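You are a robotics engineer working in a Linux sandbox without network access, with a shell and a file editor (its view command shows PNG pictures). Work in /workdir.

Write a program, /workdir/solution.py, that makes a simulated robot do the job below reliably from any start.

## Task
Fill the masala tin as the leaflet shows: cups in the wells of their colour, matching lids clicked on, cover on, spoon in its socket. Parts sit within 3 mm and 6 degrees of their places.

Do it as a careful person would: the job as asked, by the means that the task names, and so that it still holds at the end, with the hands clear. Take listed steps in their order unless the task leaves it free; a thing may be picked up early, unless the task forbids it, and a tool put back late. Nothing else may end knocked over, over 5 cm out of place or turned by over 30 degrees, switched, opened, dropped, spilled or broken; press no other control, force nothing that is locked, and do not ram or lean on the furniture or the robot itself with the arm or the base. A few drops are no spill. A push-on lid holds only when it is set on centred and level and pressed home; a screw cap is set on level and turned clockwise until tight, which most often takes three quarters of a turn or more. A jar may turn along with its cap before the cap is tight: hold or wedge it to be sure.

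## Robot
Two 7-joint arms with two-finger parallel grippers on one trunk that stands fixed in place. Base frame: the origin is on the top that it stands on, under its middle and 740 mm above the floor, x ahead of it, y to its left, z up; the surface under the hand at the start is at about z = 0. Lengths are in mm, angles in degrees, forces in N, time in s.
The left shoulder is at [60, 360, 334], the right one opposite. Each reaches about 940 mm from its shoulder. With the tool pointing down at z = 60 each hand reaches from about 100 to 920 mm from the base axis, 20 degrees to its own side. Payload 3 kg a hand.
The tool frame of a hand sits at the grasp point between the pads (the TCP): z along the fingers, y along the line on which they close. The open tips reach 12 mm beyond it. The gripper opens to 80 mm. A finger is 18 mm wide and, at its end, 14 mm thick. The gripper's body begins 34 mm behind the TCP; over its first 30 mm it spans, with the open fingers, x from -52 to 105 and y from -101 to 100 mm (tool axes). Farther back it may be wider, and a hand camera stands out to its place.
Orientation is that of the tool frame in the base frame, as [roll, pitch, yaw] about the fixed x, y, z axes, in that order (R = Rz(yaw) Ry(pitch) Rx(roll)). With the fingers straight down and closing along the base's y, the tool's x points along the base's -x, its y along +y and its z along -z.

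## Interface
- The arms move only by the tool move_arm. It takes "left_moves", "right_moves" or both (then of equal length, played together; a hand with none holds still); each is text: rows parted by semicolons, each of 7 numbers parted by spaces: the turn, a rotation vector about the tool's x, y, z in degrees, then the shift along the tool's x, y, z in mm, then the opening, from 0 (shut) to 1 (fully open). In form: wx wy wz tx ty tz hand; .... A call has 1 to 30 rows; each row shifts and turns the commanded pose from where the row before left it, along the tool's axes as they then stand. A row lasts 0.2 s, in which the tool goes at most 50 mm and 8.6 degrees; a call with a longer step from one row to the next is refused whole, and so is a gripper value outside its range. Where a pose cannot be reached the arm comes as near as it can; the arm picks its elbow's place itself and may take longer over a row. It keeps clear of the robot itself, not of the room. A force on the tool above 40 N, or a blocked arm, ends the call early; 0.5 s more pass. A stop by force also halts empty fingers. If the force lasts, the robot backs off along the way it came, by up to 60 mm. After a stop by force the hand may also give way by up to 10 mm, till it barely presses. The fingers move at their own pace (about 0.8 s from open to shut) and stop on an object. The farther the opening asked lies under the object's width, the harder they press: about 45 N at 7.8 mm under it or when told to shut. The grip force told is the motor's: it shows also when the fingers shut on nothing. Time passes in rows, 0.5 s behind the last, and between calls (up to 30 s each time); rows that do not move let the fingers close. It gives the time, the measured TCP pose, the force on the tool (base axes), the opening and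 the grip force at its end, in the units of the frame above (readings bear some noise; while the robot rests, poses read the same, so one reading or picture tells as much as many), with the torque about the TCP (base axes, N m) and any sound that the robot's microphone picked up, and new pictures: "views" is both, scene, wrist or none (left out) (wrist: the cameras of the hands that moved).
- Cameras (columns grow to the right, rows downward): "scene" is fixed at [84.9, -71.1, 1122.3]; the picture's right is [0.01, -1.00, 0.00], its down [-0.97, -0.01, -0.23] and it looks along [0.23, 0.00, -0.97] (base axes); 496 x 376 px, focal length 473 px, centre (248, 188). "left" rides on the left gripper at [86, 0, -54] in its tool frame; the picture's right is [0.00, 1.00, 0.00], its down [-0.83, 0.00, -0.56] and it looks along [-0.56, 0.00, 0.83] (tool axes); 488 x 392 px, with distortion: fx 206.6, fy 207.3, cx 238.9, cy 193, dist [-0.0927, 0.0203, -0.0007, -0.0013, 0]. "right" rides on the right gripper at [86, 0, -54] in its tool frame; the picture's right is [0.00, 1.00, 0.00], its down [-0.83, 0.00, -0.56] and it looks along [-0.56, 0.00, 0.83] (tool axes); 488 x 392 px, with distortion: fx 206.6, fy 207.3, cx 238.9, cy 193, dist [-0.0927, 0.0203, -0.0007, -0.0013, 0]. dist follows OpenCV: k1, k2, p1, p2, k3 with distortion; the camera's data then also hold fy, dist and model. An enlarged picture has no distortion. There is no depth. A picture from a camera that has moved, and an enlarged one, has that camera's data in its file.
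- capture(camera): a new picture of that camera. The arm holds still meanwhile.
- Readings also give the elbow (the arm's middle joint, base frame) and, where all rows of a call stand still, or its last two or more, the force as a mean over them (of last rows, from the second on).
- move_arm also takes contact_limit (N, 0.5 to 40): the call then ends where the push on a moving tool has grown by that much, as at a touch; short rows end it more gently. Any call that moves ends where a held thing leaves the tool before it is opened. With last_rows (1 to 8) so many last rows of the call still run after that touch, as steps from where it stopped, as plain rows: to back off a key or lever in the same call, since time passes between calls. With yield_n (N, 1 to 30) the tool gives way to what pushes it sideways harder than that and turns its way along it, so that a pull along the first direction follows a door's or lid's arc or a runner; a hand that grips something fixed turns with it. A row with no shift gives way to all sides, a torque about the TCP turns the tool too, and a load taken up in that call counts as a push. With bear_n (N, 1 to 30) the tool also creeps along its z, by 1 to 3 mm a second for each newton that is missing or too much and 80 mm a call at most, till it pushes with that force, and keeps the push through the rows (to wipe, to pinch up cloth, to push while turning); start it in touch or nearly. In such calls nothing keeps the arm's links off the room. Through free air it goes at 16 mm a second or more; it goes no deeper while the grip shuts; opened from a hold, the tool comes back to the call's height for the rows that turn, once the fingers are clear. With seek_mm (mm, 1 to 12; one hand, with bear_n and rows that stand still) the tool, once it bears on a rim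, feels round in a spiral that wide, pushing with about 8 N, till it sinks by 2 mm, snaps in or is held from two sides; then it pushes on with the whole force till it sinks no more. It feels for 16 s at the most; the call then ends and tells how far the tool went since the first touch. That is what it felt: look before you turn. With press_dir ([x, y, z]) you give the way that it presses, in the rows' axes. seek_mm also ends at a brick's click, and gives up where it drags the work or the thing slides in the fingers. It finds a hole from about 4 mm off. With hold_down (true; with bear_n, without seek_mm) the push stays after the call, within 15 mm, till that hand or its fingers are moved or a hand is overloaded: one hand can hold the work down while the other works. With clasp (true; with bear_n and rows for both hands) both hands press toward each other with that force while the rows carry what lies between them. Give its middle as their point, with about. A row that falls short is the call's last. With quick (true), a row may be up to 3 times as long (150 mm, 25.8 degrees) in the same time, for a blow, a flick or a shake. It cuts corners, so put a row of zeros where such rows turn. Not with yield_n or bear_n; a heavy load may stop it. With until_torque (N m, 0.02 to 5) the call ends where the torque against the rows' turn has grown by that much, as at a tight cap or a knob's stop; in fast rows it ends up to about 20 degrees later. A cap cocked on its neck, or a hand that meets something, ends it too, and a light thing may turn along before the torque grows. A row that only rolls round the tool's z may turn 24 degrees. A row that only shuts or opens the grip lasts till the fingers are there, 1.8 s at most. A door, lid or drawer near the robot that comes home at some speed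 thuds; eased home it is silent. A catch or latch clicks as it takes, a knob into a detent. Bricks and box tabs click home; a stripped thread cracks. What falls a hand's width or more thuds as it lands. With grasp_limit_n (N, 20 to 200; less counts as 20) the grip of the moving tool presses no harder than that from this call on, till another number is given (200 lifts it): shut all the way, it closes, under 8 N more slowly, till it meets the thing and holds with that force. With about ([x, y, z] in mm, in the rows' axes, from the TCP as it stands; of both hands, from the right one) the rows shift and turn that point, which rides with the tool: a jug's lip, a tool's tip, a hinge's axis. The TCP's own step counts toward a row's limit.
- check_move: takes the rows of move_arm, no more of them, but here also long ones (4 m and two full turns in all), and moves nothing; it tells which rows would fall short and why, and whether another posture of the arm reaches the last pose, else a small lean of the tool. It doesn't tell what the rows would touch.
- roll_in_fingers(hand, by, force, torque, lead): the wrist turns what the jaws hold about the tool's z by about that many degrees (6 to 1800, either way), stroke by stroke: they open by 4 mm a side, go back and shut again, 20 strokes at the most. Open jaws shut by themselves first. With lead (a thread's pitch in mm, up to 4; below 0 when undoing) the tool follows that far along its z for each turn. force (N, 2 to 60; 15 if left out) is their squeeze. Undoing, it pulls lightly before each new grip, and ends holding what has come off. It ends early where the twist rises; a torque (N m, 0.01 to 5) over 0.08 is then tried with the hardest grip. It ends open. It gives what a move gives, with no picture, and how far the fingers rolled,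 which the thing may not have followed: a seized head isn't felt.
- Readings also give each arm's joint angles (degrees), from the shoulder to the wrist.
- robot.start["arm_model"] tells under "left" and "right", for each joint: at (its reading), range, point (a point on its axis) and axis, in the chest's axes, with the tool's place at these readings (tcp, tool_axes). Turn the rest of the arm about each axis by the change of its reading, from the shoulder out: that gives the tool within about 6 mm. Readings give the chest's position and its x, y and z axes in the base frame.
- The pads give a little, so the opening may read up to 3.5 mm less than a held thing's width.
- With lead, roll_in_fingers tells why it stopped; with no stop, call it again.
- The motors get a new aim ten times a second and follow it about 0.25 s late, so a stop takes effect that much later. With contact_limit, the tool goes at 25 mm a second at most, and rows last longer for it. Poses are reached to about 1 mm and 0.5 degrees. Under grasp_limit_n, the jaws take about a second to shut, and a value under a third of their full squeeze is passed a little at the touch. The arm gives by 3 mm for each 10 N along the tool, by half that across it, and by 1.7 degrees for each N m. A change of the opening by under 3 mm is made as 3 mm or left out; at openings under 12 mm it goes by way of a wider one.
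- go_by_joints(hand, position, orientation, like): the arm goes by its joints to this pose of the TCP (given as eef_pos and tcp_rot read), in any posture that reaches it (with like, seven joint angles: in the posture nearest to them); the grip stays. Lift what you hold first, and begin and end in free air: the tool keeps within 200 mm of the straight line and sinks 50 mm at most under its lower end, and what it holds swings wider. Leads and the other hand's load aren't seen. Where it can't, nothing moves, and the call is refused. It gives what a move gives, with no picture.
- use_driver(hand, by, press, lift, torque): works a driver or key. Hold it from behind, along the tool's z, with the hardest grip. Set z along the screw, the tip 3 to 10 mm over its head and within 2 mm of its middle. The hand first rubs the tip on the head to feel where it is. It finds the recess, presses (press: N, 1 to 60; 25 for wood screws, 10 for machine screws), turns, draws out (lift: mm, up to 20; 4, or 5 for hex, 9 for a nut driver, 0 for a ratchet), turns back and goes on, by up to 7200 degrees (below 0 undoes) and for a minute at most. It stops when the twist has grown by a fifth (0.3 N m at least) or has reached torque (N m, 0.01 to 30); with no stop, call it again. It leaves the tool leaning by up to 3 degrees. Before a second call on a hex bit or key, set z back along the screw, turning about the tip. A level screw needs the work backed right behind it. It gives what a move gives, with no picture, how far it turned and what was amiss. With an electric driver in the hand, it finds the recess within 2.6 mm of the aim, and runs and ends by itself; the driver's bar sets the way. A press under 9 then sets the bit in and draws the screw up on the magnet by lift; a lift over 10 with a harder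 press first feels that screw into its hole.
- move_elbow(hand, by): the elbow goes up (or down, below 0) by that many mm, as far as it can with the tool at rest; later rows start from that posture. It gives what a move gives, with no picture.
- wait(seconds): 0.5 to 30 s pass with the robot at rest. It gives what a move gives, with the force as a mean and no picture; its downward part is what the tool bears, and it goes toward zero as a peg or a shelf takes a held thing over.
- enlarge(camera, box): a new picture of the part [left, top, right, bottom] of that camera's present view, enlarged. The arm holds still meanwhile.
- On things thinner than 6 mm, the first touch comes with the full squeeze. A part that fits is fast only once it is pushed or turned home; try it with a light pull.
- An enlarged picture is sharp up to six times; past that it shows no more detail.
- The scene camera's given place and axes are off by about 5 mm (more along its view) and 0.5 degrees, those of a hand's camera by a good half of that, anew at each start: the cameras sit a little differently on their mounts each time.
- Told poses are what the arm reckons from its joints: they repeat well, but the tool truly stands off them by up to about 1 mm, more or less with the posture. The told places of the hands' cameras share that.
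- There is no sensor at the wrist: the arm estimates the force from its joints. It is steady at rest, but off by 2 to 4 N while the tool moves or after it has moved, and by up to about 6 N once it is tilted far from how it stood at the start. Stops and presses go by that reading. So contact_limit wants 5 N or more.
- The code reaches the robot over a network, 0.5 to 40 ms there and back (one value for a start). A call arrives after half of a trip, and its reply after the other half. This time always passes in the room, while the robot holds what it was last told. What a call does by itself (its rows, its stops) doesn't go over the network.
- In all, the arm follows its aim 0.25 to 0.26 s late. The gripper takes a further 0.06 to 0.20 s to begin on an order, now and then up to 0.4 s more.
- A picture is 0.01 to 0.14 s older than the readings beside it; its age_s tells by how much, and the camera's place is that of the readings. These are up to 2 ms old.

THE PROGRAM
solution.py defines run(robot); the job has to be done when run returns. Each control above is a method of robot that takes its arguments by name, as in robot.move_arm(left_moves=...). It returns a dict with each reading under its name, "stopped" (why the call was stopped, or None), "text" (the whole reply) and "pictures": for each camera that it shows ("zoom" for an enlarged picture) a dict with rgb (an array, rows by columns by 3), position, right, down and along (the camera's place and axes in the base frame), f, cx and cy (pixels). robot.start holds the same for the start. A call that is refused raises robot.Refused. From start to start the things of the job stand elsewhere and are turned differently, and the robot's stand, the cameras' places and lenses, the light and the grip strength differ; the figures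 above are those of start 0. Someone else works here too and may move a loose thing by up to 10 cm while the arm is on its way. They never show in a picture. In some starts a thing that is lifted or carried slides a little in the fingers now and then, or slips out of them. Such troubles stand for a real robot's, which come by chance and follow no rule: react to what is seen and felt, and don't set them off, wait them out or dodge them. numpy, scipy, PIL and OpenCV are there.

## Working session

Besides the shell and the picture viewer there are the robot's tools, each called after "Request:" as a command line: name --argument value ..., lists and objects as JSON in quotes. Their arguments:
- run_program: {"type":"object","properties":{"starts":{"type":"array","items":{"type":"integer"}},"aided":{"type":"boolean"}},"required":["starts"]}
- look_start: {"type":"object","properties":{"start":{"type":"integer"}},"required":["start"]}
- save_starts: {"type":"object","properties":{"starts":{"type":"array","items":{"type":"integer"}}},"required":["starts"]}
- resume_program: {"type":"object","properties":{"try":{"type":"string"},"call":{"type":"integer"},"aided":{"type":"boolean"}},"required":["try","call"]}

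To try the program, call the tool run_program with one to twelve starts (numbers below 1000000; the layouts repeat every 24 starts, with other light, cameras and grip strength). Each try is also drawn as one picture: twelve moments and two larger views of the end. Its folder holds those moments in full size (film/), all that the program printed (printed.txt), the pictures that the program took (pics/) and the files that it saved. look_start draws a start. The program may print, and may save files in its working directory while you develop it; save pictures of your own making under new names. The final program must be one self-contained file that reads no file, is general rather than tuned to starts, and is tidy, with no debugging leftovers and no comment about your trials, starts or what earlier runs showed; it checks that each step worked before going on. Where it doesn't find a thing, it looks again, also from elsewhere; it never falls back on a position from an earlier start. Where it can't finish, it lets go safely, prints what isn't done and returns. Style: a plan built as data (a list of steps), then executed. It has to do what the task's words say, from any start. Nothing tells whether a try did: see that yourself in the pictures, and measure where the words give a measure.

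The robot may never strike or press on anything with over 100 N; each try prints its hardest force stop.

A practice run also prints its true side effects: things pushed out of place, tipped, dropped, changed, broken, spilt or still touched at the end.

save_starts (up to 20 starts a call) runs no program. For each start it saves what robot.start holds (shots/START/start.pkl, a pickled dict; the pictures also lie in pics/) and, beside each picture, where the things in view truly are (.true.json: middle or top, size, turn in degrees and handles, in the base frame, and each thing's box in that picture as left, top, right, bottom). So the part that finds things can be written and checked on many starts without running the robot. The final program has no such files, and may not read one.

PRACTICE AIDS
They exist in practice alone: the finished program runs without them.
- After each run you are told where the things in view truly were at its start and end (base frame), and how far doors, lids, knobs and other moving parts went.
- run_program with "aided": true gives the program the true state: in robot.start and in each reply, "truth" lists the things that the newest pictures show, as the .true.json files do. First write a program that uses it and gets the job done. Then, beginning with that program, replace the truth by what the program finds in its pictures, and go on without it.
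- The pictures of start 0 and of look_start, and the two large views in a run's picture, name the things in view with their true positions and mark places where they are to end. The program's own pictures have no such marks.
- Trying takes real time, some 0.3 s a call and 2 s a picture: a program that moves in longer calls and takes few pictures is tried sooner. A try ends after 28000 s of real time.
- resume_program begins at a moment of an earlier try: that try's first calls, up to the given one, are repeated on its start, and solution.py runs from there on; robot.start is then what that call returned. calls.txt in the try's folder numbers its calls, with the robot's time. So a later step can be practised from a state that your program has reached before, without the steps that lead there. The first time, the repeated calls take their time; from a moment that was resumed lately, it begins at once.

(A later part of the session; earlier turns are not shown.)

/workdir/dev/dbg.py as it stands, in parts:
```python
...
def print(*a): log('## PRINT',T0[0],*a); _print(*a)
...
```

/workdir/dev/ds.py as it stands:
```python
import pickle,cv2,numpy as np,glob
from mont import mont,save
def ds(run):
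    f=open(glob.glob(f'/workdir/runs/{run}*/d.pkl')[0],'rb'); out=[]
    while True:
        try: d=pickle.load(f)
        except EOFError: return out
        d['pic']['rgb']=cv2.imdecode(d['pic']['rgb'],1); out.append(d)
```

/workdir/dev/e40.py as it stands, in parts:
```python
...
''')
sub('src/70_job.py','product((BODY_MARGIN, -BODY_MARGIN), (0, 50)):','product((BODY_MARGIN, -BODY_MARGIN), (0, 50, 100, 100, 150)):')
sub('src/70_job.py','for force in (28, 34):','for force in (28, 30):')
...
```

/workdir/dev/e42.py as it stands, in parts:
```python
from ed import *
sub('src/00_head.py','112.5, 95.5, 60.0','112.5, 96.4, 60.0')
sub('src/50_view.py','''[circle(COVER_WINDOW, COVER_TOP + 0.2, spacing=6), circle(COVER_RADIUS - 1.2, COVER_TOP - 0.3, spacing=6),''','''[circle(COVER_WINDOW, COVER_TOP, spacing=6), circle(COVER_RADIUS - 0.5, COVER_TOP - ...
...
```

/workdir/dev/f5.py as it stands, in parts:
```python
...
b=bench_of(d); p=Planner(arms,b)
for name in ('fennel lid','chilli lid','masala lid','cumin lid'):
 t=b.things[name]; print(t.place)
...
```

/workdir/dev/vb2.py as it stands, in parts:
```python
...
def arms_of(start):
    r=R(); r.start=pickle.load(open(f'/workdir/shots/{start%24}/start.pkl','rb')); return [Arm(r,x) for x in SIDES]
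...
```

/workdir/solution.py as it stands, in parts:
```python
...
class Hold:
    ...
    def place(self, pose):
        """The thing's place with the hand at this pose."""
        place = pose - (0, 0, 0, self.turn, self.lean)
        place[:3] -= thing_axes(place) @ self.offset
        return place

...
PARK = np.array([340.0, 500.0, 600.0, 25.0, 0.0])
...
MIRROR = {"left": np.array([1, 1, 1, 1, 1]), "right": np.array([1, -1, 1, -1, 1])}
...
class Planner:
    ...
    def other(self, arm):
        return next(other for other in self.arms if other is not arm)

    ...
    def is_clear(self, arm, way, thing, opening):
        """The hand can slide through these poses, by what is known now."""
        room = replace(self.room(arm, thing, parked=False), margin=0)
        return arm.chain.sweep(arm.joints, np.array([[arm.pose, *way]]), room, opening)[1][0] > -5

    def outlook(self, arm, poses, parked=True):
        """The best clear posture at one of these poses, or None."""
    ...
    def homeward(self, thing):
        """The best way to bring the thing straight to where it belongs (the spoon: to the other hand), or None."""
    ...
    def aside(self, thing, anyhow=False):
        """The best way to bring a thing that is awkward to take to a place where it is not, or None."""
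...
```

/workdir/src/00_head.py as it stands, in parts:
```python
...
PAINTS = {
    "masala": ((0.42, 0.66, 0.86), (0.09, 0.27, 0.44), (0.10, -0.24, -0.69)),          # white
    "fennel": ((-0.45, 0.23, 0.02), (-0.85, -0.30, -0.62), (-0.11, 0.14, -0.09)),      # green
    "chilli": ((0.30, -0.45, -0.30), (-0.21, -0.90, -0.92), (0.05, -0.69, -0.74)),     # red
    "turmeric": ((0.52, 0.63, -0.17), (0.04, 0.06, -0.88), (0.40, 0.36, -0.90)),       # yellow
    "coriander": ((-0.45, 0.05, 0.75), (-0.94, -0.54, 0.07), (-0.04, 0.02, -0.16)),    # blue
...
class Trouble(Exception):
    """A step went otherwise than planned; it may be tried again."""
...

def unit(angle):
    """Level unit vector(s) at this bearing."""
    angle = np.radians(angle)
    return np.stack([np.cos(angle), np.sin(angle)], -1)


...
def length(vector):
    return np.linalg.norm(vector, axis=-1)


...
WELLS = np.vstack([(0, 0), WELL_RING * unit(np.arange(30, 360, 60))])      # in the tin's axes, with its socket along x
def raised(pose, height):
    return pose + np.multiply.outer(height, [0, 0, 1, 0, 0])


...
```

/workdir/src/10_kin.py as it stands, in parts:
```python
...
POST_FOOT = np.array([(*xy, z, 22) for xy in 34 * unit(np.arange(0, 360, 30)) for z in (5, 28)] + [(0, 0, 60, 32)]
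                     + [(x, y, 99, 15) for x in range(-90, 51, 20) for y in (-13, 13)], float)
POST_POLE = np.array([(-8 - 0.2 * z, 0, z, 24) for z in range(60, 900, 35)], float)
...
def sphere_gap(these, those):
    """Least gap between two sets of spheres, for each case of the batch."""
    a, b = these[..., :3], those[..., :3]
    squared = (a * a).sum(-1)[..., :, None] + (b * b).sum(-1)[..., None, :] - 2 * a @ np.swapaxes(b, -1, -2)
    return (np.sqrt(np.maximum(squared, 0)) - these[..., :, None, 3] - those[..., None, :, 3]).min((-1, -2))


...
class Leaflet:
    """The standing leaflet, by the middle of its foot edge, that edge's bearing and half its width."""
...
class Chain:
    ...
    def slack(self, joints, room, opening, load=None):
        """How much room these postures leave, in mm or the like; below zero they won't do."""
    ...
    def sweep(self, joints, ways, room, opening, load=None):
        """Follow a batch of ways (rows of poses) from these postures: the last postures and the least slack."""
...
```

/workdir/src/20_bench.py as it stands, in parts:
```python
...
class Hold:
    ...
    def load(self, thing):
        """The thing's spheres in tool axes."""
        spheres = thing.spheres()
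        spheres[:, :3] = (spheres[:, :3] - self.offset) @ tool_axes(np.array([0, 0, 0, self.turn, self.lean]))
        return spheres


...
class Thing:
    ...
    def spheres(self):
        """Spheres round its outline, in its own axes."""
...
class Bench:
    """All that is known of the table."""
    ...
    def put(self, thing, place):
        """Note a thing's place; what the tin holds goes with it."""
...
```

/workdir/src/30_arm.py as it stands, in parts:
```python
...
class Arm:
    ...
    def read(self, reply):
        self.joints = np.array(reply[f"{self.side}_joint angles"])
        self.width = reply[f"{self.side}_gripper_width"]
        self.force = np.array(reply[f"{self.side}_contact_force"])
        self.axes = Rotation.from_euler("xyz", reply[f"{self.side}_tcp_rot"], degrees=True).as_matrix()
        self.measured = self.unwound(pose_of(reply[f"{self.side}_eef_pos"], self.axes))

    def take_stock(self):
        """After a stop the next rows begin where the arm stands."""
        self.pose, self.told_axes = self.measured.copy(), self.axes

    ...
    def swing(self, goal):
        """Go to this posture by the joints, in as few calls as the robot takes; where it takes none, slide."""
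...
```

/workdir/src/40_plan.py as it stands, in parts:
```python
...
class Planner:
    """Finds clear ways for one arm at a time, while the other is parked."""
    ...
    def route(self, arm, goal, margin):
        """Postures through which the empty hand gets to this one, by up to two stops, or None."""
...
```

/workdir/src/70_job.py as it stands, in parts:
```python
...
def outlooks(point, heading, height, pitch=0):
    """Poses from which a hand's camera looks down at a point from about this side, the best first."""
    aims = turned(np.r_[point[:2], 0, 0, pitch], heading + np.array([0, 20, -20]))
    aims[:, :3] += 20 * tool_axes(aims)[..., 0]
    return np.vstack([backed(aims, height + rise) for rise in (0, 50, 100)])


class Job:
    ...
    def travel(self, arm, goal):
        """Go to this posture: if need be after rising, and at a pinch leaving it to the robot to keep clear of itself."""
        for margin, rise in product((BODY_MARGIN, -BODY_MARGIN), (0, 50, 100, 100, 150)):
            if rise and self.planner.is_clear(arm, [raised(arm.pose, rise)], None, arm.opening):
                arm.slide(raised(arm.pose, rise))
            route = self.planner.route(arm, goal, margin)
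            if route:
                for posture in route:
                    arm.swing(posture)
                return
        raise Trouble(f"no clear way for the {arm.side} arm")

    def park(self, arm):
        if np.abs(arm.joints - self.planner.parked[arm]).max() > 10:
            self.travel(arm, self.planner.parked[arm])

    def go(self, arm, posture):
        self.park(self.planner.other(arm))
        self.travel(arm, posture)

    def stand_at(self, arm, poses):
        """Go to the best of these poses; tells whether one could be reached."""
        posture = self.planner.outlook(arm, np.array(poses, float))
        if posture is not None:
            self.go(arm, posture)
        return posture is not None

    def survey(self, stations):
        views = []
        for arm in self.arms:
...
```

```bash
cd /workdir/dev; cat > u1.py <<'E'
from vb2 import *
arms=arms_of(241); s=pickle.load(open('../runs/068_start241/state.pkl','rb'))
for a in arms: a.read(s); a.take_stock()
b=Bench(); b.leaflet=Leaflet(np.array([570.,70.]),90.,218.); b.put(b.tin,np.array([304,77,0,-90,0.])); b.put(b.things['cover'],np.array([404,-199,0,0,0.]))
P=Planner(arms,b); a=arms[0]; a.opening=80; c=a.chain
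print(a.pose,a.joints,c.limits.T)
for m in (22,0,-22):
    room=replace(P.room(a,parked=False),margin=m); print(m,c.slack(a.joints[None],room,80),P.route(a,P.parked[a],m) is not None, np.sort(c.swing(a.joints,P.stops[a],room,80))[-3:])
arm,hand=c.spheres(a.joints[None],80)
for n in ('upper','elbow','wrist'): print(n,sphere_gap(arm[:,c.part==n],POST_POLE),sphere_gap(arm[:,c.part==n],POST_FOOT))
print('hand',sphere_gap(hand,POST_POLE),sphere_gap(hand,POST_FOOT),length(arm[:,c.link==5][:,0,:3]-arms[1].chain.points[1]))
room=replace(P.room(a,parked=False),margin=0)
for d in ((0,0,50),(0,0,100),(60,0,20),(120,0,40),(200,0,60),(120,60,40),(120,-60,40),(0,-50,30),(60,-30,0)):
    j,sl=c.sweep(a.joints,np.array([[a.pose,a.pose+(*d,0,0)]]),room,80); j0=a.joints; a.joints=j[0]
    print(d,sl,j[0],[P.route(a,P.parked[a],m) is not None for m in (22,-22)]); a.joints=j0
E
timeout 100 python3 u1.py; sed -n '296,330p' ../runs/067_start241/calls.txt | cut -c1-200; cat ../runs/067_start241/printed.txt | head -3; ls ../runs/067_start241/pics | tail -6
```

```text
[  10.3 -183.6  161.2  135.5   14.5] [ 20.   65.9  86.  127.6 -87.4  75.2 -76.2] [[-164.  -99. -164.    6. -164.  -33. -209.]
 [ 164.   99.  164.  174.  164.  179.  119.]]
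22 [3.8] False [-39.7 -39.7  -7.5]
0 [25.] True [-39.7 -39.7  -7.5]
-22 [25.] True [-39.7 -39.7  -7.5]
upper [310.8] [351.9]
elbow [241.1] [311.4]
wrist [77.9] [184.4]
hand [103.3] [116.8] [262.2]
(0, 0, 50) [-8.1] [ 18.2  63.8  92.2 126.8 -82.   78.8 -78.6] [True, False]
(0, 0, 100) [-21.4] [ 16.8  62.2  98.  125.  -77.2  82.4 -80.9] [True, False]
(60, 0, 20) [14.] [ 11.7  65.5  88.8 128.5 -86.   75.3 -83.2] [True, True]
(120, 0, 40) [-6.3] [  4.3  65.6  91.2 128.1 -84.7  75.5 -90.6] [True, False]
(200, 0, 60) [-11.4] [  -3.1   66.4   92.7  125.4  -83.6   75.6 -100.5] [False, False]
(120, 60, 40) [25.] [ -5.9  65.7  95.7 139.2 -84.6  75.1 -88.7] [False, False]
(120, -60, 40) [-28.9] [ 14.8  66.4  87.1 119.  -85.2  75.9 -90.1] [True, True]
(0, -50, 30) [-26.5] [ 26.   65.7  86.4 117.3 -84.3  78.  -81.1] [True, True]
(60, -30, 0) [6.3] [ 17.   66.9  84.5 122.8 -87.9  74.3 -84.1] [False, True]
296 445.9 s go_by_joints
297 448.1 s go_by_joints
298 450.5 s go_by_joints
fennel lid onto its cup: the fennel lid isn't where it was
fennel lid onto its cup: the left arm was held up: out of reach
fennel lid onto its cup: no clear way for the left arm
319_left.json
319_left.png
325_left.json
325_left.png
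335_left.json
335_left.png
```

```bash
cd /workdir; python3 - <<'E'
def sub(p,a,b):
    s=open(p).read(); assert s.count(a)==1,(p,a); open(p,'w').write(s.replace(a,b))
sub('src/00_head.py','''def unit(angle):''','''class NoWay(Trouble):
    """No clear way leads to a posture."""


def unit(angle):''')
sub('src/70_job.py','raise Trouble(f"no clear way for the {arm.side} arm")','raise NoWay(f"no clear way for the {arm.side} arm")')
sub('src/70_job.py','''        if posture is not None:
            self.go(arm, posture)
        return posture is not None
''','''        if posture is not None:
            with suppress(NoWay):
                self.go(arm, posture)
                return True
        return False
''')
E
cd dev; cat > u2.py <<'E'
exec(open('u1.py').read().split("print(a.pose")[0])
for x in arms: x.joints=P.parked[x].copy(); x.pose=PARK*MIRROR[x.side]
print('rise clear',P.is_clear(a,[raised(a.pose,50)],None,80))
for x in arms:
  for h in (0,90,180,270):
    o=[]
    for p in (0,20,-20,40):
        g=P.outlook(x,outlooks(np.array([21,-194,0.]),h,170,p)); o.append('-' if g is None else 'ok' if any(P.route(x,g,m) for m in (22,-22)) else 'NOWAY')
    print(x.side,h,o)
for n,xy in (('masala lid',(99,-145)),('chilli lid',(104,37)),('fennel lid',(8,-96))): b.put(b.things[n],np.r_[xy,0,0,0.])
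b.wells=dict(zip(PAINTS,WELLS)); th=b.things['fennel lid']; tr=P.homeward(th) or P.aside(th)
print(tr and (tr.arm.side,tr.hold.lean,tr.merit,[bool(P.route(tr.arm,tr.posture,m)) for m in (22,-22)]))
E
timeout 100 python3 u2.py; cd ..; dev/mk.sh; python3 dev/unused.py; cp solution.py dev/solution_069.py; diff dev/solution_067.py solution.py
```

```text
rise clear True
left 0 ['-', '-', '-', 'ok']
left 90 ['-', 'ok', '-', '-']
left 180 ['-', 'NOWAY', 'ok', '-']
left 270 ['ok', '-', 'ok', '-']
right 0 ['-', '-', 'ok', 'ok']
right 90 ['-', 'ok', '-', 'ok']
right 180 ['-', 'ok', 'ok', 'NOWAY']
right 270 ['-', '-', 'ok', '-']
('left', 0.0, np.float64(9.443869859318426), [True, True])
unused ['run']
attrs stored only []
long [(790, 134), (1152, 134), (1621, 133), (1872, 133)]
63a64,67
> class NoWay(Trouble):
>     """No clear way leads to a posture."""
> 
> 
1738c1742
<         raise Trouble(f"no clear way for the {arm.side} arm")
---
>         raise NoWay(f"no clear way for the {arm.side} arm")
1752,1753c1756,1759
<             self.go(arm, posture)
<         return posture is not None
---
>             with suppress(NoWay):
>                 self.go(arm, posture)
>                 return True
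>         return False
```

```bash
cd /workdir; cmp solution.py dev/solution_069.py && echo same
```

```text
same
```

```bash
cd /workdir; python3 - <<'E'
def sub(p,a,b):
    s=open(p).read(); assert s.count(a)==1,(p,a); open(p,'w').write(s.replace(a,b))
sub('src/70_job.py','''        self.park(self.planner.other(arm))
        self.travel(arm, posture)

    def stand_at''','''        """Go to this posture with the other arm parked; if need be, by way of this arm's own parking place."""
        self.park(self.planner.other(arm))
        try:
            self.travel(arm, posture)
        except NoWay:
            self.park(arm)
            self.travel(arm, posture)

    def stand_at''')
E
dev/mk.sh; python3 dev/unused.py; cp solution.py dev/solution_069.py; grep -c 'practice\|debug\|pickle\|open(' solution.py
```

```text
unused ['run']
attrs stored only []
long [(790, 134), (1152, 134), (1621, 133), (1877, 133)]
0
```

Request:
run_program --starts '[246,247,248,249,250,251]'

```text
start 246: the program ran to its end; ended at 856 s after 585 calls; force stops 0; side effects: none; picture: runs/069_start246/film.png
truly, at the start (base frame, mm): masala tin base middle [363.0, -78.0, 18.0], turned -87.0 degrees; masala cup middle [160.0, 102.0, 21.0], turned 137.0 degrees; turmeric cup middle [413.0, 309.0, 21.0], turned 88.0 degrees; chilli cup middle [481.0, 156.0, 21.0], turned 11.0 degrees; fennel cup middle [173.0, -63.0, 21.0], turned 33.0 degrees; mustard cup middle [600.0, 175.0, 21.0], turned -115.0 degrees; cumin cup middle [396.0, 125.0, 21.0], turned -8.0 degrees; coriander cup middle [374.0, 234.0, 21.0], turned -85.0 degrees; masala tin cover middle [443.0, -353.0, 43.0], turned -96.0 degrees; spice spoon middle [540.0, -138.0, 6.0], turned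 180.0 degrees; masala lid middle [200.0, -284.0, 12.0], turned -37.0 degrees; turmeric lid middle [344.0, 387.0, 12.0], turned 9.0 degrees; chilli lid middle [168.0, 244.0, 12.0], turned -89.0 degrees; fennel lid middle [205.0, -407.0, 12.0], turned -51.0 degrees; mustard lid middle [541.0, 52.0, 12.0], turned 91.0 degrees; cumin lid middle [148.0, -151.0, 12.0], turned 91.0 degrees
truly, at the end (base frame, mm): masala tin base middle [363.0, -78.0, 18.0], turned -87.0 degrees; masala cup middle [363.0, -64.0, 25.0], turned 140.0 degrees; turmeric cup middle [432.0, -60.0, 25.0], turned 151.0 degrees; chilli cup middle [400.0, -121.0, 25.0], turned 14.0 degrees; fennel cup middle [332.0, -126.0, 25.0], turned 36.0 degrees; mustard cup middle [295.0, -67.0, 25.0], turned -53.0 degrees; cumin cup middle [325.0, -7.0, 25.0], turned 25.0 degrees; coriander cup middle [395.0, -3.0, 25.0], turned -112.0 degrees; masala tin cover middle [364.0, -63.0, 59.0], turned -93.0 degrees; spice spoon middle [370.0, -195.0, 57.0], turned -86.0 degrees; masala lid middle [363.0, -64.0, 52.0], turned -35.0 degrees; turmeric lid middle [432.0, -60.0, 52.0], turned 12.0 degrees; chilli lid middle [400.0, -121.0, 52.0], turned -102.0 degrees; fennel lid middle [332.0, -126.0, 52.0], turned -64.0 degrees; mustard lid middle [295.0, -67.0, 52.0], turned 94.0 degrees; cumin lid middle [325.0, -7.0, 52.0], turned 94.0 degrees
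chilli lid onto its cup: the chilli lid isn't where it was
The masala tin is filled and closed.

start 247: the program ran to its end; ended at 706 s after 520 calls; force stops 0; side effects: none; picture: runs/069_start247/film.png
truly, at the start (base frame, mm): masala tin base middle [250.0, -93.0, 18.0], turned -176.0 degrees; masala cup middle [377.0, 81.0, 21.0], turned -110.0 degrees; turmeric cup middle [516.0, 133.0, 21.0], turned -78.0 degrees; chilli cup middle [123.0, 210.0, 21.0], turned 134.0 degrees; fennel cup middle [228.0, 314.0, 21.0], turned -160.0 degrees; mustard cup middle [455.0, 271.0, 21.0], turned -145.0 degrees; cumin cup middle [547.0, 32.0, 21.0], turned -18.0 degrees; coriander cup middle [363.0, 360.0, 21.0], turned -97.0 degrees; masala tin cover middle [442.0, -370.0, 43.0], turned -167.0 degrees; spice spoon middle [530.0, -85.0, 6.0], turned -159.0 degrees; masala lid middle [257.0, -289.0, 12.0], turned -106.0 degrees; turmeric lid middle [420.0, 172.0, 12.0], turned 46.0 degrees; chilli lid middle [189.0, 116.0, 12.0], turned -60.0 degrees; fennel lid middle [205.0, -501.0, 12.0], turned 61.0 degrees; mustard lid middle [436.0, -44.0, 12.0], turned -112.0 degrees; cumin lid middle [450.0, -166.0, 12.0], turned 30.0 degrees
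truly, at the end (base frame, mm): masala tin base middle [250.0, -93.0, 18.0], turned -176.0 degrees; masala cup middle [263.0, -93.0, 25.0], turned -106.0 degrees; turmeric cup middle [269.0, -160.0, 25.0], turned -74.0 degrees; chilli cup middle [207.0, -132.0, 25.0], turned 93.0 degrees; fennel cup middle [203.0, -62.0, 25.0], turned -66.0 degrees; mustard cup middle [259.0, -24.0, 25.0], turned -170.0 degrees; cumin cup middle [321.0, -54.0, 25.0], turned -14.0 degrees; coriander cup middle [325.0, -122.0, 25.0], turned -33.0 degrees; masala tin cover middle [264.0, -92.0, 59.0], turned -163.0 degrees; spice spoon middle [133.0, -102.0, 57.0], turned -175.0 degrees; masala lid middle [263.0, -93.0, 52.0], turned -103.0 degrees; turmeric lid middle [269.0, -160.0, 52.0], turned 50.0 degrees; chilli lid middle [207.0, -132.0, 52.0], turned -41.0 degrees; fennel lid middle [203.0, -62.0, 52.0], turned 35.0 degrees; mustard lid middle [259.0, -24.0, 52.0], turned -109.0 degrees; cumin lid middle [321.0, -54.0, 52.0], turned 34.0 degrees
The masala tin is filled and closed.

start 248: the program ran to its end; ended at 687 s after 497 calls; force stops 0; side effects: none; picture: runs/069_start248/film.png
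truly, at the start (base frame, mm): masala tin base middle [350.0, -204.0, 18.0], turned -90.0 degrees; masala cup middle [364.0, 117.0, 21.0], turned 0.0 degrees; turmeric cup middle [105.0, 115.0, 21.0], turned -7.0 degrees; chilli cup middle [542.0, 140.0, 21.0], turned 61.0 degrees; fennel cup middle [565.0, -74.0, 21.0], turned 135.0 degrees; mustard cup middle [403.0, 285.0, 21.0], turned 32.0 degrees; cumin cup middle [267.0, -5.0, 21.0], turned 130.0 degrees; coriander cup middle [445.0, 162.0, 21.0], turned -176.0 degrees; masala tin cover middle [462.0, -564.0, 43.0], turned 69.0 degrees; spice spoon middle [549.0, -248.0, 6.0], turned 175.0 degrees; masala lid middle [123.0, -187.0, 12.0], turned -120.0 degrees; turmeric lid middle [198.0, 197.0, 12.0], turned 106.0 degrees; chilli lid middle [117.0, -89.0, 12.0], turned 19.0 degrees; fennel lid middle [257.0, -410.0, 12.0], turned 9.0 degrees; mustard lid middle [409.0, -9.0, 12.0], turned -157.0 degrees; cumin lid middle [235.0, -552.0, 12.0], turned 104.0 degrees
truly, at the end (base frame, mm): masala tin base middle [350.0, -205.0, 18.0], turned -90.0 degrees; masala cup middle [351.0, -191.0, 25.0], turned 0.0 degrees; turmeric cup middle [418.0, -189.0, 25.0], turned 7.0 degrees; chilli cup middle [385.0, -250.0, 25.0], turned 91.0 degrees; fennel cup middle [316.0, -250.0, 25.0], turned 134.0 degrees; mustard cup middle [282.0, -190.0, 25.0], turned 91.0 degrees; cumin cup middle [315.0, -130.0, 25.0], turned 160.0 degrees; coriander cup middle [385.0, -132.0, 25.0], turned 154.0 degrees; masala tin cover middle [350.0, -190.0, 59.0], turned 69.0 degrees; spice spoon middle [350.0, -321.0, 57.0], turned -91.0 degrees; masala lid middle [351.0, -191.0, 52.0], turned -105.0 degrees; turmeric lid middle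 [418.0, -189.0, 52.0], turned 106.0 degrees; chilli lid middle [385.0, -250.0, 52.0], turned 20.0 degrees; fennel lid middle [316.0, -250.0, 52.0], turned 24.0 degrees; mustard lid middle [282.0, -190.0, 52.0], turned -157.0 degrees; cumin lid middle [315.0, -130.0, 52.0], turned 118.0 degrees
The masala tin is filled and closed.

start 249: the program ran to its end; ended at 753 s after 526 calls; force stops 0; side effects: none; picture: runs/069_start249/film.png
truly, at the start (base frame, mm): masala tin base middle [355.0, -235.0, 18.0], turned -90.0 degrees; masala cup middle [518.0, 1.0, 21.0], turned -86.0 degrees; turmeric cup middle [165.0, -161.0, 21.0], turned -84.0 degrees; chilli cup middle [439.0, 146.0, 21.0], turned 135.0 degrees; fennel cup middle [409.0, -28.0, 21.0], turned -62.0 degrees; mustard cup middle [105.0, 216.0, 21.0], turned -101.0 degrees; cumin cup middle [603.0, 149.0, 21.0], turned 177.0 degrees; coriander cup middle [299.0, 246.0, 21.0], turned -87.0 degrees; masala tin cover middle [478.0, -559.0, 43.0], turned 169.0 degrees; spice spoon middle [510.0, -247.0, 6.0], turned -163.0 degrees; masala lid middle [242.0, -529.0, 12.0], turned 97.0 degrees; turmeric lid middle [482.0, 235.0, 12.0], turned -117.0 degrees; chilli lid middle [260.0, 119.0, 12.0], turned 136.0 degrees; fennel lid middle [229.0, -421.0, 12.0], turned -73.0 degrees; mustard lid middle [286.0, -16.0, 12.0], turned -31.0 degrees; cumin lid middle [87.0, -171.0, 12.0], turned -113.0 degrees
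truly, at the end (base frame, mm): masala tin base middle [355.0, -234.0, 18.0], turned -90.0 degrees; masala cup middle [355.0, -219.0, 25.0], turned -81.0 degrees; turmeric cup middle [424.0, -219.0, 25.0], turned -129.0 degrees; chilli cup middle [390.0, -280.0, 25.0], turned 166.0 degrees; fennel cup middle [321.0, -279.0, 25.0], turned -77.0 degrees; mustard cup middle [286.0, -220.0, 25.0], turned -7.0 degrees; cumin cup middle [320.0, -159.0, 25.0], turned -163.0 degrees; coriander cup middle [389.0, -160.0, 25.0], turned -150.0 degrees; masala tin cover middle [358.0, -220.0, 59.0], turned 150.0 degrees; spice spoon middle [356.0, -351.0, 57.0], turned -89.0 degrees; masala lid middle [355.0, -219.0, 52.0], turned -168.0 degrees; turmeric lid middle [424.0, -219.0, 52.0], turned -116.0 degrees; chilli lid middle [390.0, -280.0, 52.0], turned 137.0 degrees; fennel lid middle [321.0, -279.0, 52.0], turned -58.0 degrees; mustard lid middle [286.0, -220.0, 52.0], turned -27.0 degrees; cumin lid middle [320.0, -159.0, 52.0], turned -96.0 degrees
The masala tin is filled and closed.

start 250: the program ran to its end; ended at 972 s after 657 calls; force stops 0; side effects: none; picture: runs/069_start250/film.png
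truly, at the start (base frame, mm): masala tin base middle [367.0, -202.0, 18.0], turned -91.0 degrees; masala cup middle [459.0, 0.0, 21.0], turned 149.0 degrees; turmeric cup middle [174.0, -149.0, 21.0], turned -90.0 degrees; chilli cup middle [301.0, -12.0, 21.0], turned 154.0 degrees; fennel cup middle [135.0, 81.0, 21.0], turned 10.0 degrees; mustard cup middle [450.0, 109.0, 21.0], turned -158.0 degrees; cumin cup middle [338.0, 78.0, 21.0], turned -62.0 degrees; coriander cup middle [249.0, 130.0, 21.0], turned 19.0 degrees; masala tin cover middle [465.0, -556.0, 43.0], turned -94.0 degrees; spice spoon middle [526.0, -131.0, 6.0], turned -145.0 degrees; masala lid middle [152.0, -534.0, 12.0], turned 94.0 degrees; turmeric lid middle [437.0, 230.0, 12.0], turned -114.0 degrees; chilli lid middle [122.0, -248.0, 12.0], turned 173.0 degrees; fennel lid middle [219.0, -637.0, 12.0], turned -51.0 degrees; mustard lid middle [225.0, 218.0, 12.0], turned 159.0 degrees; cumin lid middle [417.0, -387.0, 12.0], turned 4.0 degrees
truly, at the end (base frame, mm): masala tin base middle [367.0, -203.0, 18.0], turned -91.0 degrees; masala cup middle [367.0, -188.0, 25.0], turned 148.0 degrees; turmeric cup middle [436.0, -191.0, 25.0], turned -135.0 degrees; chilli cup middle [401.0, -248.0, 25.0], turned -178.0 degrees; fennel cup middle [333.0, -246.0, 25.0], turned 23.0 degrees; mustard cup middle [299.0, -187.0, 25.0], turned -84.0 degrees; cumin cup middle [334.0, -126.0, 25.0], turned -16.0 degrees; coriander cup middle [403.0, -130.0, 25.0], turned -28.0 degrees; masala tin cover middle [368.0, -188.0, 59.0], turned -95.0 degrees; spice spoon middle [365.0, -320.0, 57.0], turned -92.0 degrees; masala lid middle [367.0, -188.0, 52.0], turned 62.0 degrees; turmeric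 lid middle [436.0, -191.0, 52.0], turned -116.0 degrees; chilli lid middle [401.0, -248.0, 52.0], turned -173.0 degrees; fennel lid middle [333.0, -246.0, 52.0], turned -24.0 degrees; mustard lid middle [299.0, -187.0, 52.0], turned 160.0 degrees; cumin lid middle [334.0, -126.0, 52.0], turned 3.0 degrees
cumin cup into its well: not where it was: cumin cup
spoon into its socket: the spoon wouldn't go home
The masala tin is filled and closed.

start 251: the program ran to its end; ended at 980 s after 602 calls; force stops 0; side effects: none; picture: runs/069_start251/film.png
truly, at the start (base frame, mm): masala tin base middle [350.0, 95.0, 18.0], turned -90.0 degrees; masala cup middle [278.0, 292.0, 21.0], turned 15.0 degrees; chilli cup middle [148.0, 566.0, 21.0], turned -31.0 degrees; fennel cup middle [359.0, 365.0, 21.0], turned 57.0 degrees; mustard cup middle [501.0, 361.0, 21.0], turned 157.0 degrees; cumin cup middle [443.0, 449.0, 21.0], turned 60.0 degrees; coriander cup middle [394.0, 270.0, 21.0], turned -168.0 degrees; masala tin cover middle [492.0, -282.0, 43.0], turned 76.0 degrees; spice spoon middle [506.0, 133.0, 6.0], turned -164.0 degrees; masala lid middle [555.0, -1.0, 12.0], turned 134.0 degrees; turmeric lid middle [541.0, 471.0, 12.0], turned -113.0 degrees; chilli lid middle [419.0, 576.0, 12.0], turned -79.0 degrees; mustard lid middle [568.0, 276.0, 12.0], turned -72.0 degrees; cumin lid middle [142.0, -101.0, 12.0], turned 67.0 degrees; coriander lid middle [243.0, 458.0, 12.0], turned 155.0 degrees; leaflet middle [724.0, 96.0, 133.0], turned -89.0 degrees
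truly, at the end (base frame, mm): masala tin base middle [350.0, 95.0, 18.0], turned -90.0 degrees; masala cup middle [350.0, 111.0, 25.0], turned -8.0 degrees; turmeric cup middle [420.0, 111.0, 25.0], turned -123.0 degrees; chilli cup middle [385.0, 50.0, 25.0], turned -76.0 degrees; fennel cup middle [316.0, 51.0, 25.0], turned 11.0 degrees; mustard cup middle [282.0, 111.0, 25.0], turned -158.0 degrees; cumin cup middle [316.0, 171.0, 25.0], turned -177.0 degrees; coriander cup middle [384.0, 169.0, 25.0], turned 148.0 degrees; masala tin cover middle [350.0, 111.0, 59.0], turned 75.0 degrees; spice spoon middle [351.0, -21.0, 57.0], turned -90.0 degrees; masala lid middle [350.0, 111.0, 52.0], turned 134.0 degrees; turmeric lid middle [420.0, 111.0, 52.0], turned -112.0 degrees; chilli lid middle [385.0, 50.0, 52.0], turned -79.0 degrees; fennel lid middle [316.0, 51.0, 52.0], turned -172.0 degrees; mustard lid middle [282.0, 111.0, 52.0], turned -72.0 degrees; cumin lid middle [316.0, 171.0, 52.0], turned 68.0 degrees
masala cup into its well: the masala cup slipped
cumin cup into its well: the cumin cup slipped
cover onto the tin: the cover slipped
The masala tin is filled and closed.
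```

```bash
cd /workdir; cat dev/endpics2.py; ls runs/069_start249 runs/069_start249/film; python3 dev/endpics2.py 069; cp v/end2.png v/end069.png; python3 dev/endpics2.py 067; cp v/end2.png v/end067.png
```

```text
import sys,glob,cv2,numpy as np,os
tiles=[]
for d in sorted(glob.glob(f'/workdir/runs/{sys.argv[1]}_start*')):
    p=[f for f in sorted(glob.glob(d+'/pics/*.png'),key=lambda f:int(os.path.basename(f).split('_')[0])) if 'zoom' not in f and 'scene' not in f]
    im=cv2.imread(p[-2]); im=np.clip(im*(120/im.mean()),0,255).astype(np.uint8)
    im=cv2.resize(im[0:270,148:488],(390,310))
    cv2.putText(im,d.split('start')[-1],(5,20),0,0.7,(255,255,255),2); tiles.append(im)
while len(tiles)%4: tiles.append(tiles[0]*0)
cv2.imwrite('/workdir/v/end2.png',np.vstack([np.hstack(tiles[i:i+4]) for i in range(0,len(tiles),4)]))
runs/069_start249:
calls.txt
film
film.png
pics
printed.txt
solution.py

runs/069_start249/film:
00_0s.png
01_25s.png
02_64s.png
03_98s.png
04_140s.png
05_176s.png
06_244s.png
07_303s.png
08_419s.png
09_524s.png
10_684s.png
11_753s.png
```

View /workdir/v/end069.png

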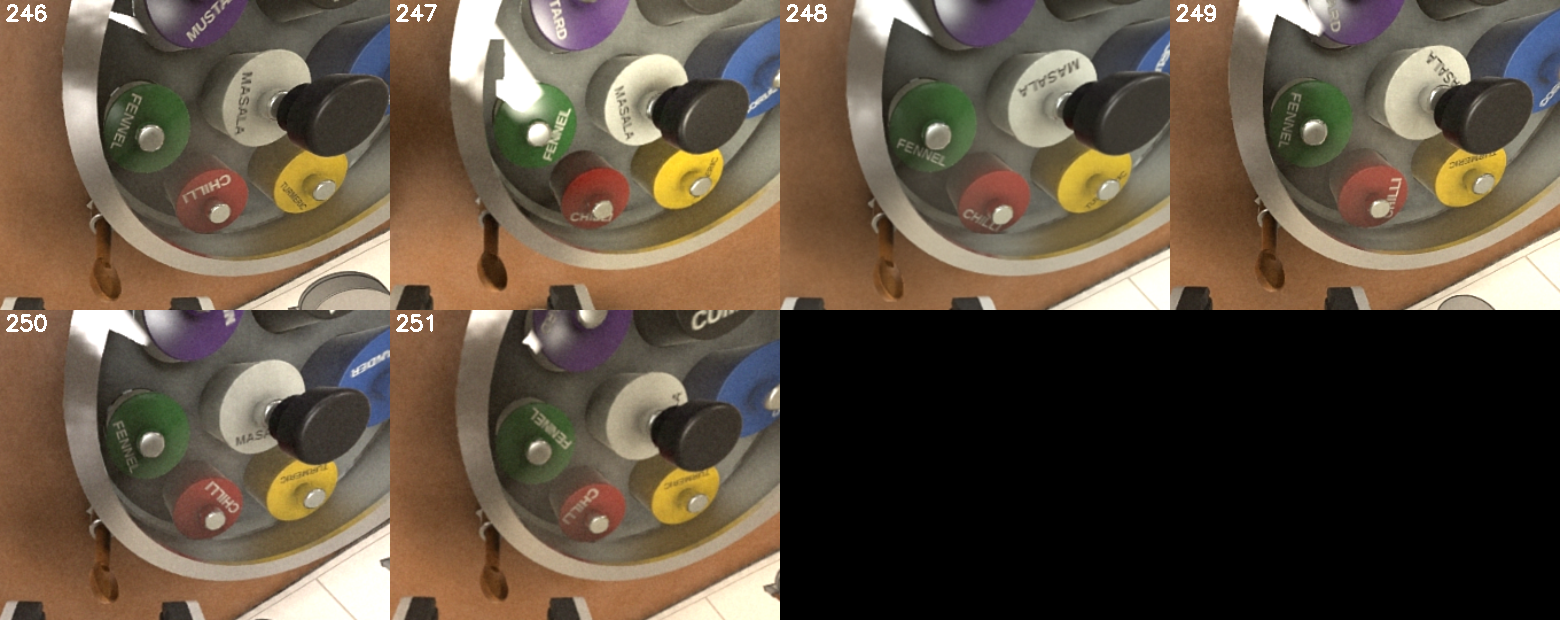

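View /workdir/v/end067.png

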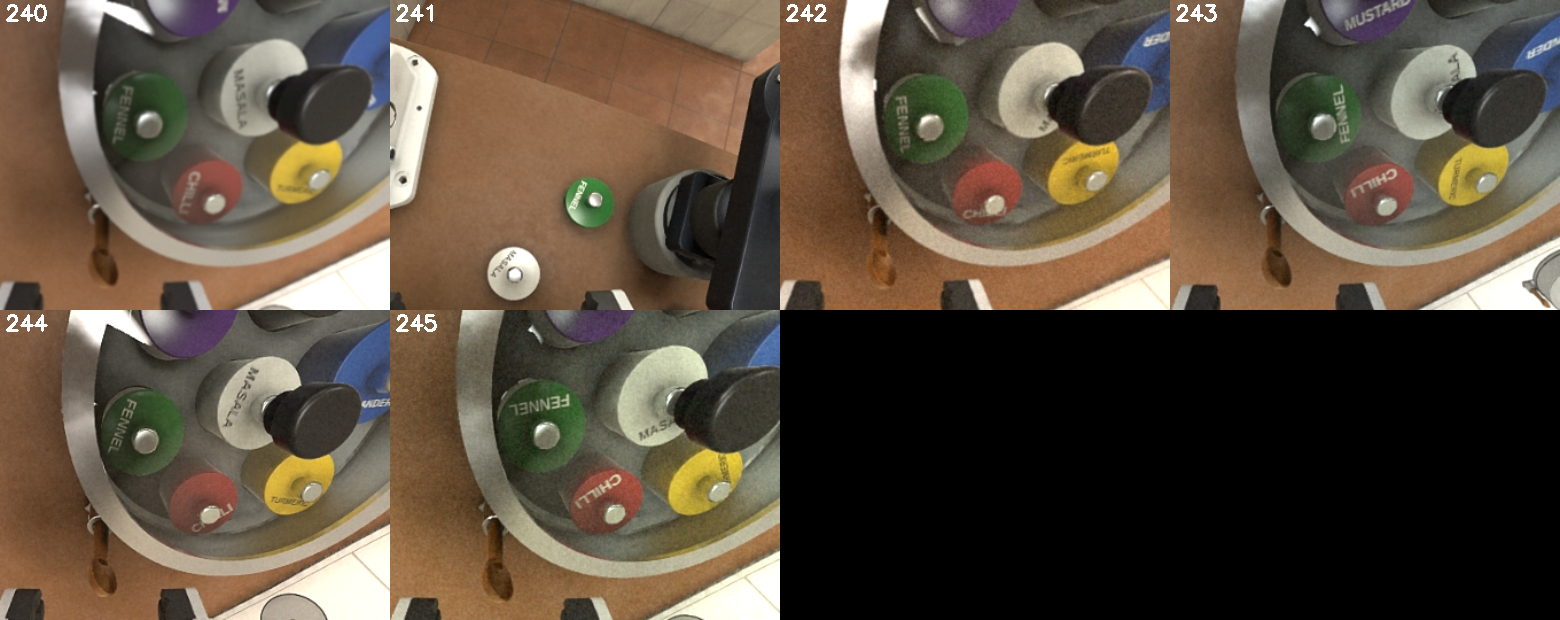

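Request:
run_program --starts '[241]'

```text
start 241: the program ran to its end; ended at 884 s after 619 calls; force stops 0; side effects: none; picture: runs/070_start241/film.png
truly, at the start (base frame, mm): masala tin base middle [304.0, 63.0, 18.0], turned -90.0 degrees; masala cup middle [48.0, 190.0, 21.0], turned 140.0 degrees; turmeric cup middle [241.0, 424.0, 21.0], turned 65.0 degrees; chilli cup middle [233.0, 539.0, 21.0], turned -100.0 degrees; fennel cup middle [262.0, 249.0, 21.0], turned -133.0 degrees; mustard cup middle [509.0, 172.0, 21.0], turned 92.0 degrees; cumin cup middle [500.0, 258.0, 21.0], turned -143.0 degrees; coriander cup middle [409.0, 357.0, 21.0], turned -103.0 degrees; masala tin cover middle [404.0, -199.0, 43.0], turned -92.0 degrees; spice spoon middle [491.0, 57.0, 6.0], turned -161.0 degrees; masala lid middle [99.0, -145.0, 12.0], turned -23.0 degrees; turmeric lid middle [313.0, 334.0, 12.0], turned -114.0 degrees; chilli lid middle [104.0, 37.0, 12.0], turned -43.0 degrees; fennel lid middle [21.0, -194.0, 12.0], turned -4.0 degrees; mustard lid middle [342.0, 530.0, 12.0], turned -58.0 degrees; cumin lid middle [237.0, -292.0, 12.0], turned 38.0 degrees
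truly, at the end (base frame, mm): masala tin base middle [304.0, 63.0, 18.0], turned -90.0 degrees; masala cup middle [304.0, 78.0, 25.0], turned 140.0 degrees; turmeric cup middle [372.0, 77.0, 25.0], turned 5.0 degrees; chilli cup middle [337.0, 18.0, 25.0], turned -115.0 degrees; fennel cup middle [269.0, 17.0, 25.0], turned 167.0 degrees; mustard cup middle [236.0, 78.0, 25.0], turned 135.0 degrees; cumin cup middle [270.0, 137.0, 25.0], turned -128.0 degrees; coriander cup middle [339.0, 136.0, 25.0], turned -163.0 degrees; masala tin cover middle [304.0, 79.0, 59.0], turned -92.0 degrees; spice spoon middle [304.0, -54.0, 57.0], turned -91.0 degrees; masala lid middle [304.0, 78.0, 52.0], turned -23.0 degrees; turmeric lid middle [372.0, 77.0, 52.0], turned -114.0 degrees; chilli lid middle [337.0, 18.0, 52.0], turned -27.0 degrees; fennel lid middle [269.0, 17.0, 52.0], turned -34.0 degrees; mustard lid middle [236.0, 78.0, 52.0], turned -44.0 degrees; cumin lid middle [270.0, 137.0, 52.0], turned 53.0 degrees
The masala tin is filled and closed.
```

```bash
cd /workdir; cmp solution.py dev/solution_069.py && cmp solution.py runs/069_start251/solution.py && echo "final = tested"; grep -n '^import\|^from' solution.py | wc -l; grep -n -i 'start [0-9]\|trial\|earlier run\|truth\|TODO' solution.py | head
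```

```text
final = tested
9
```

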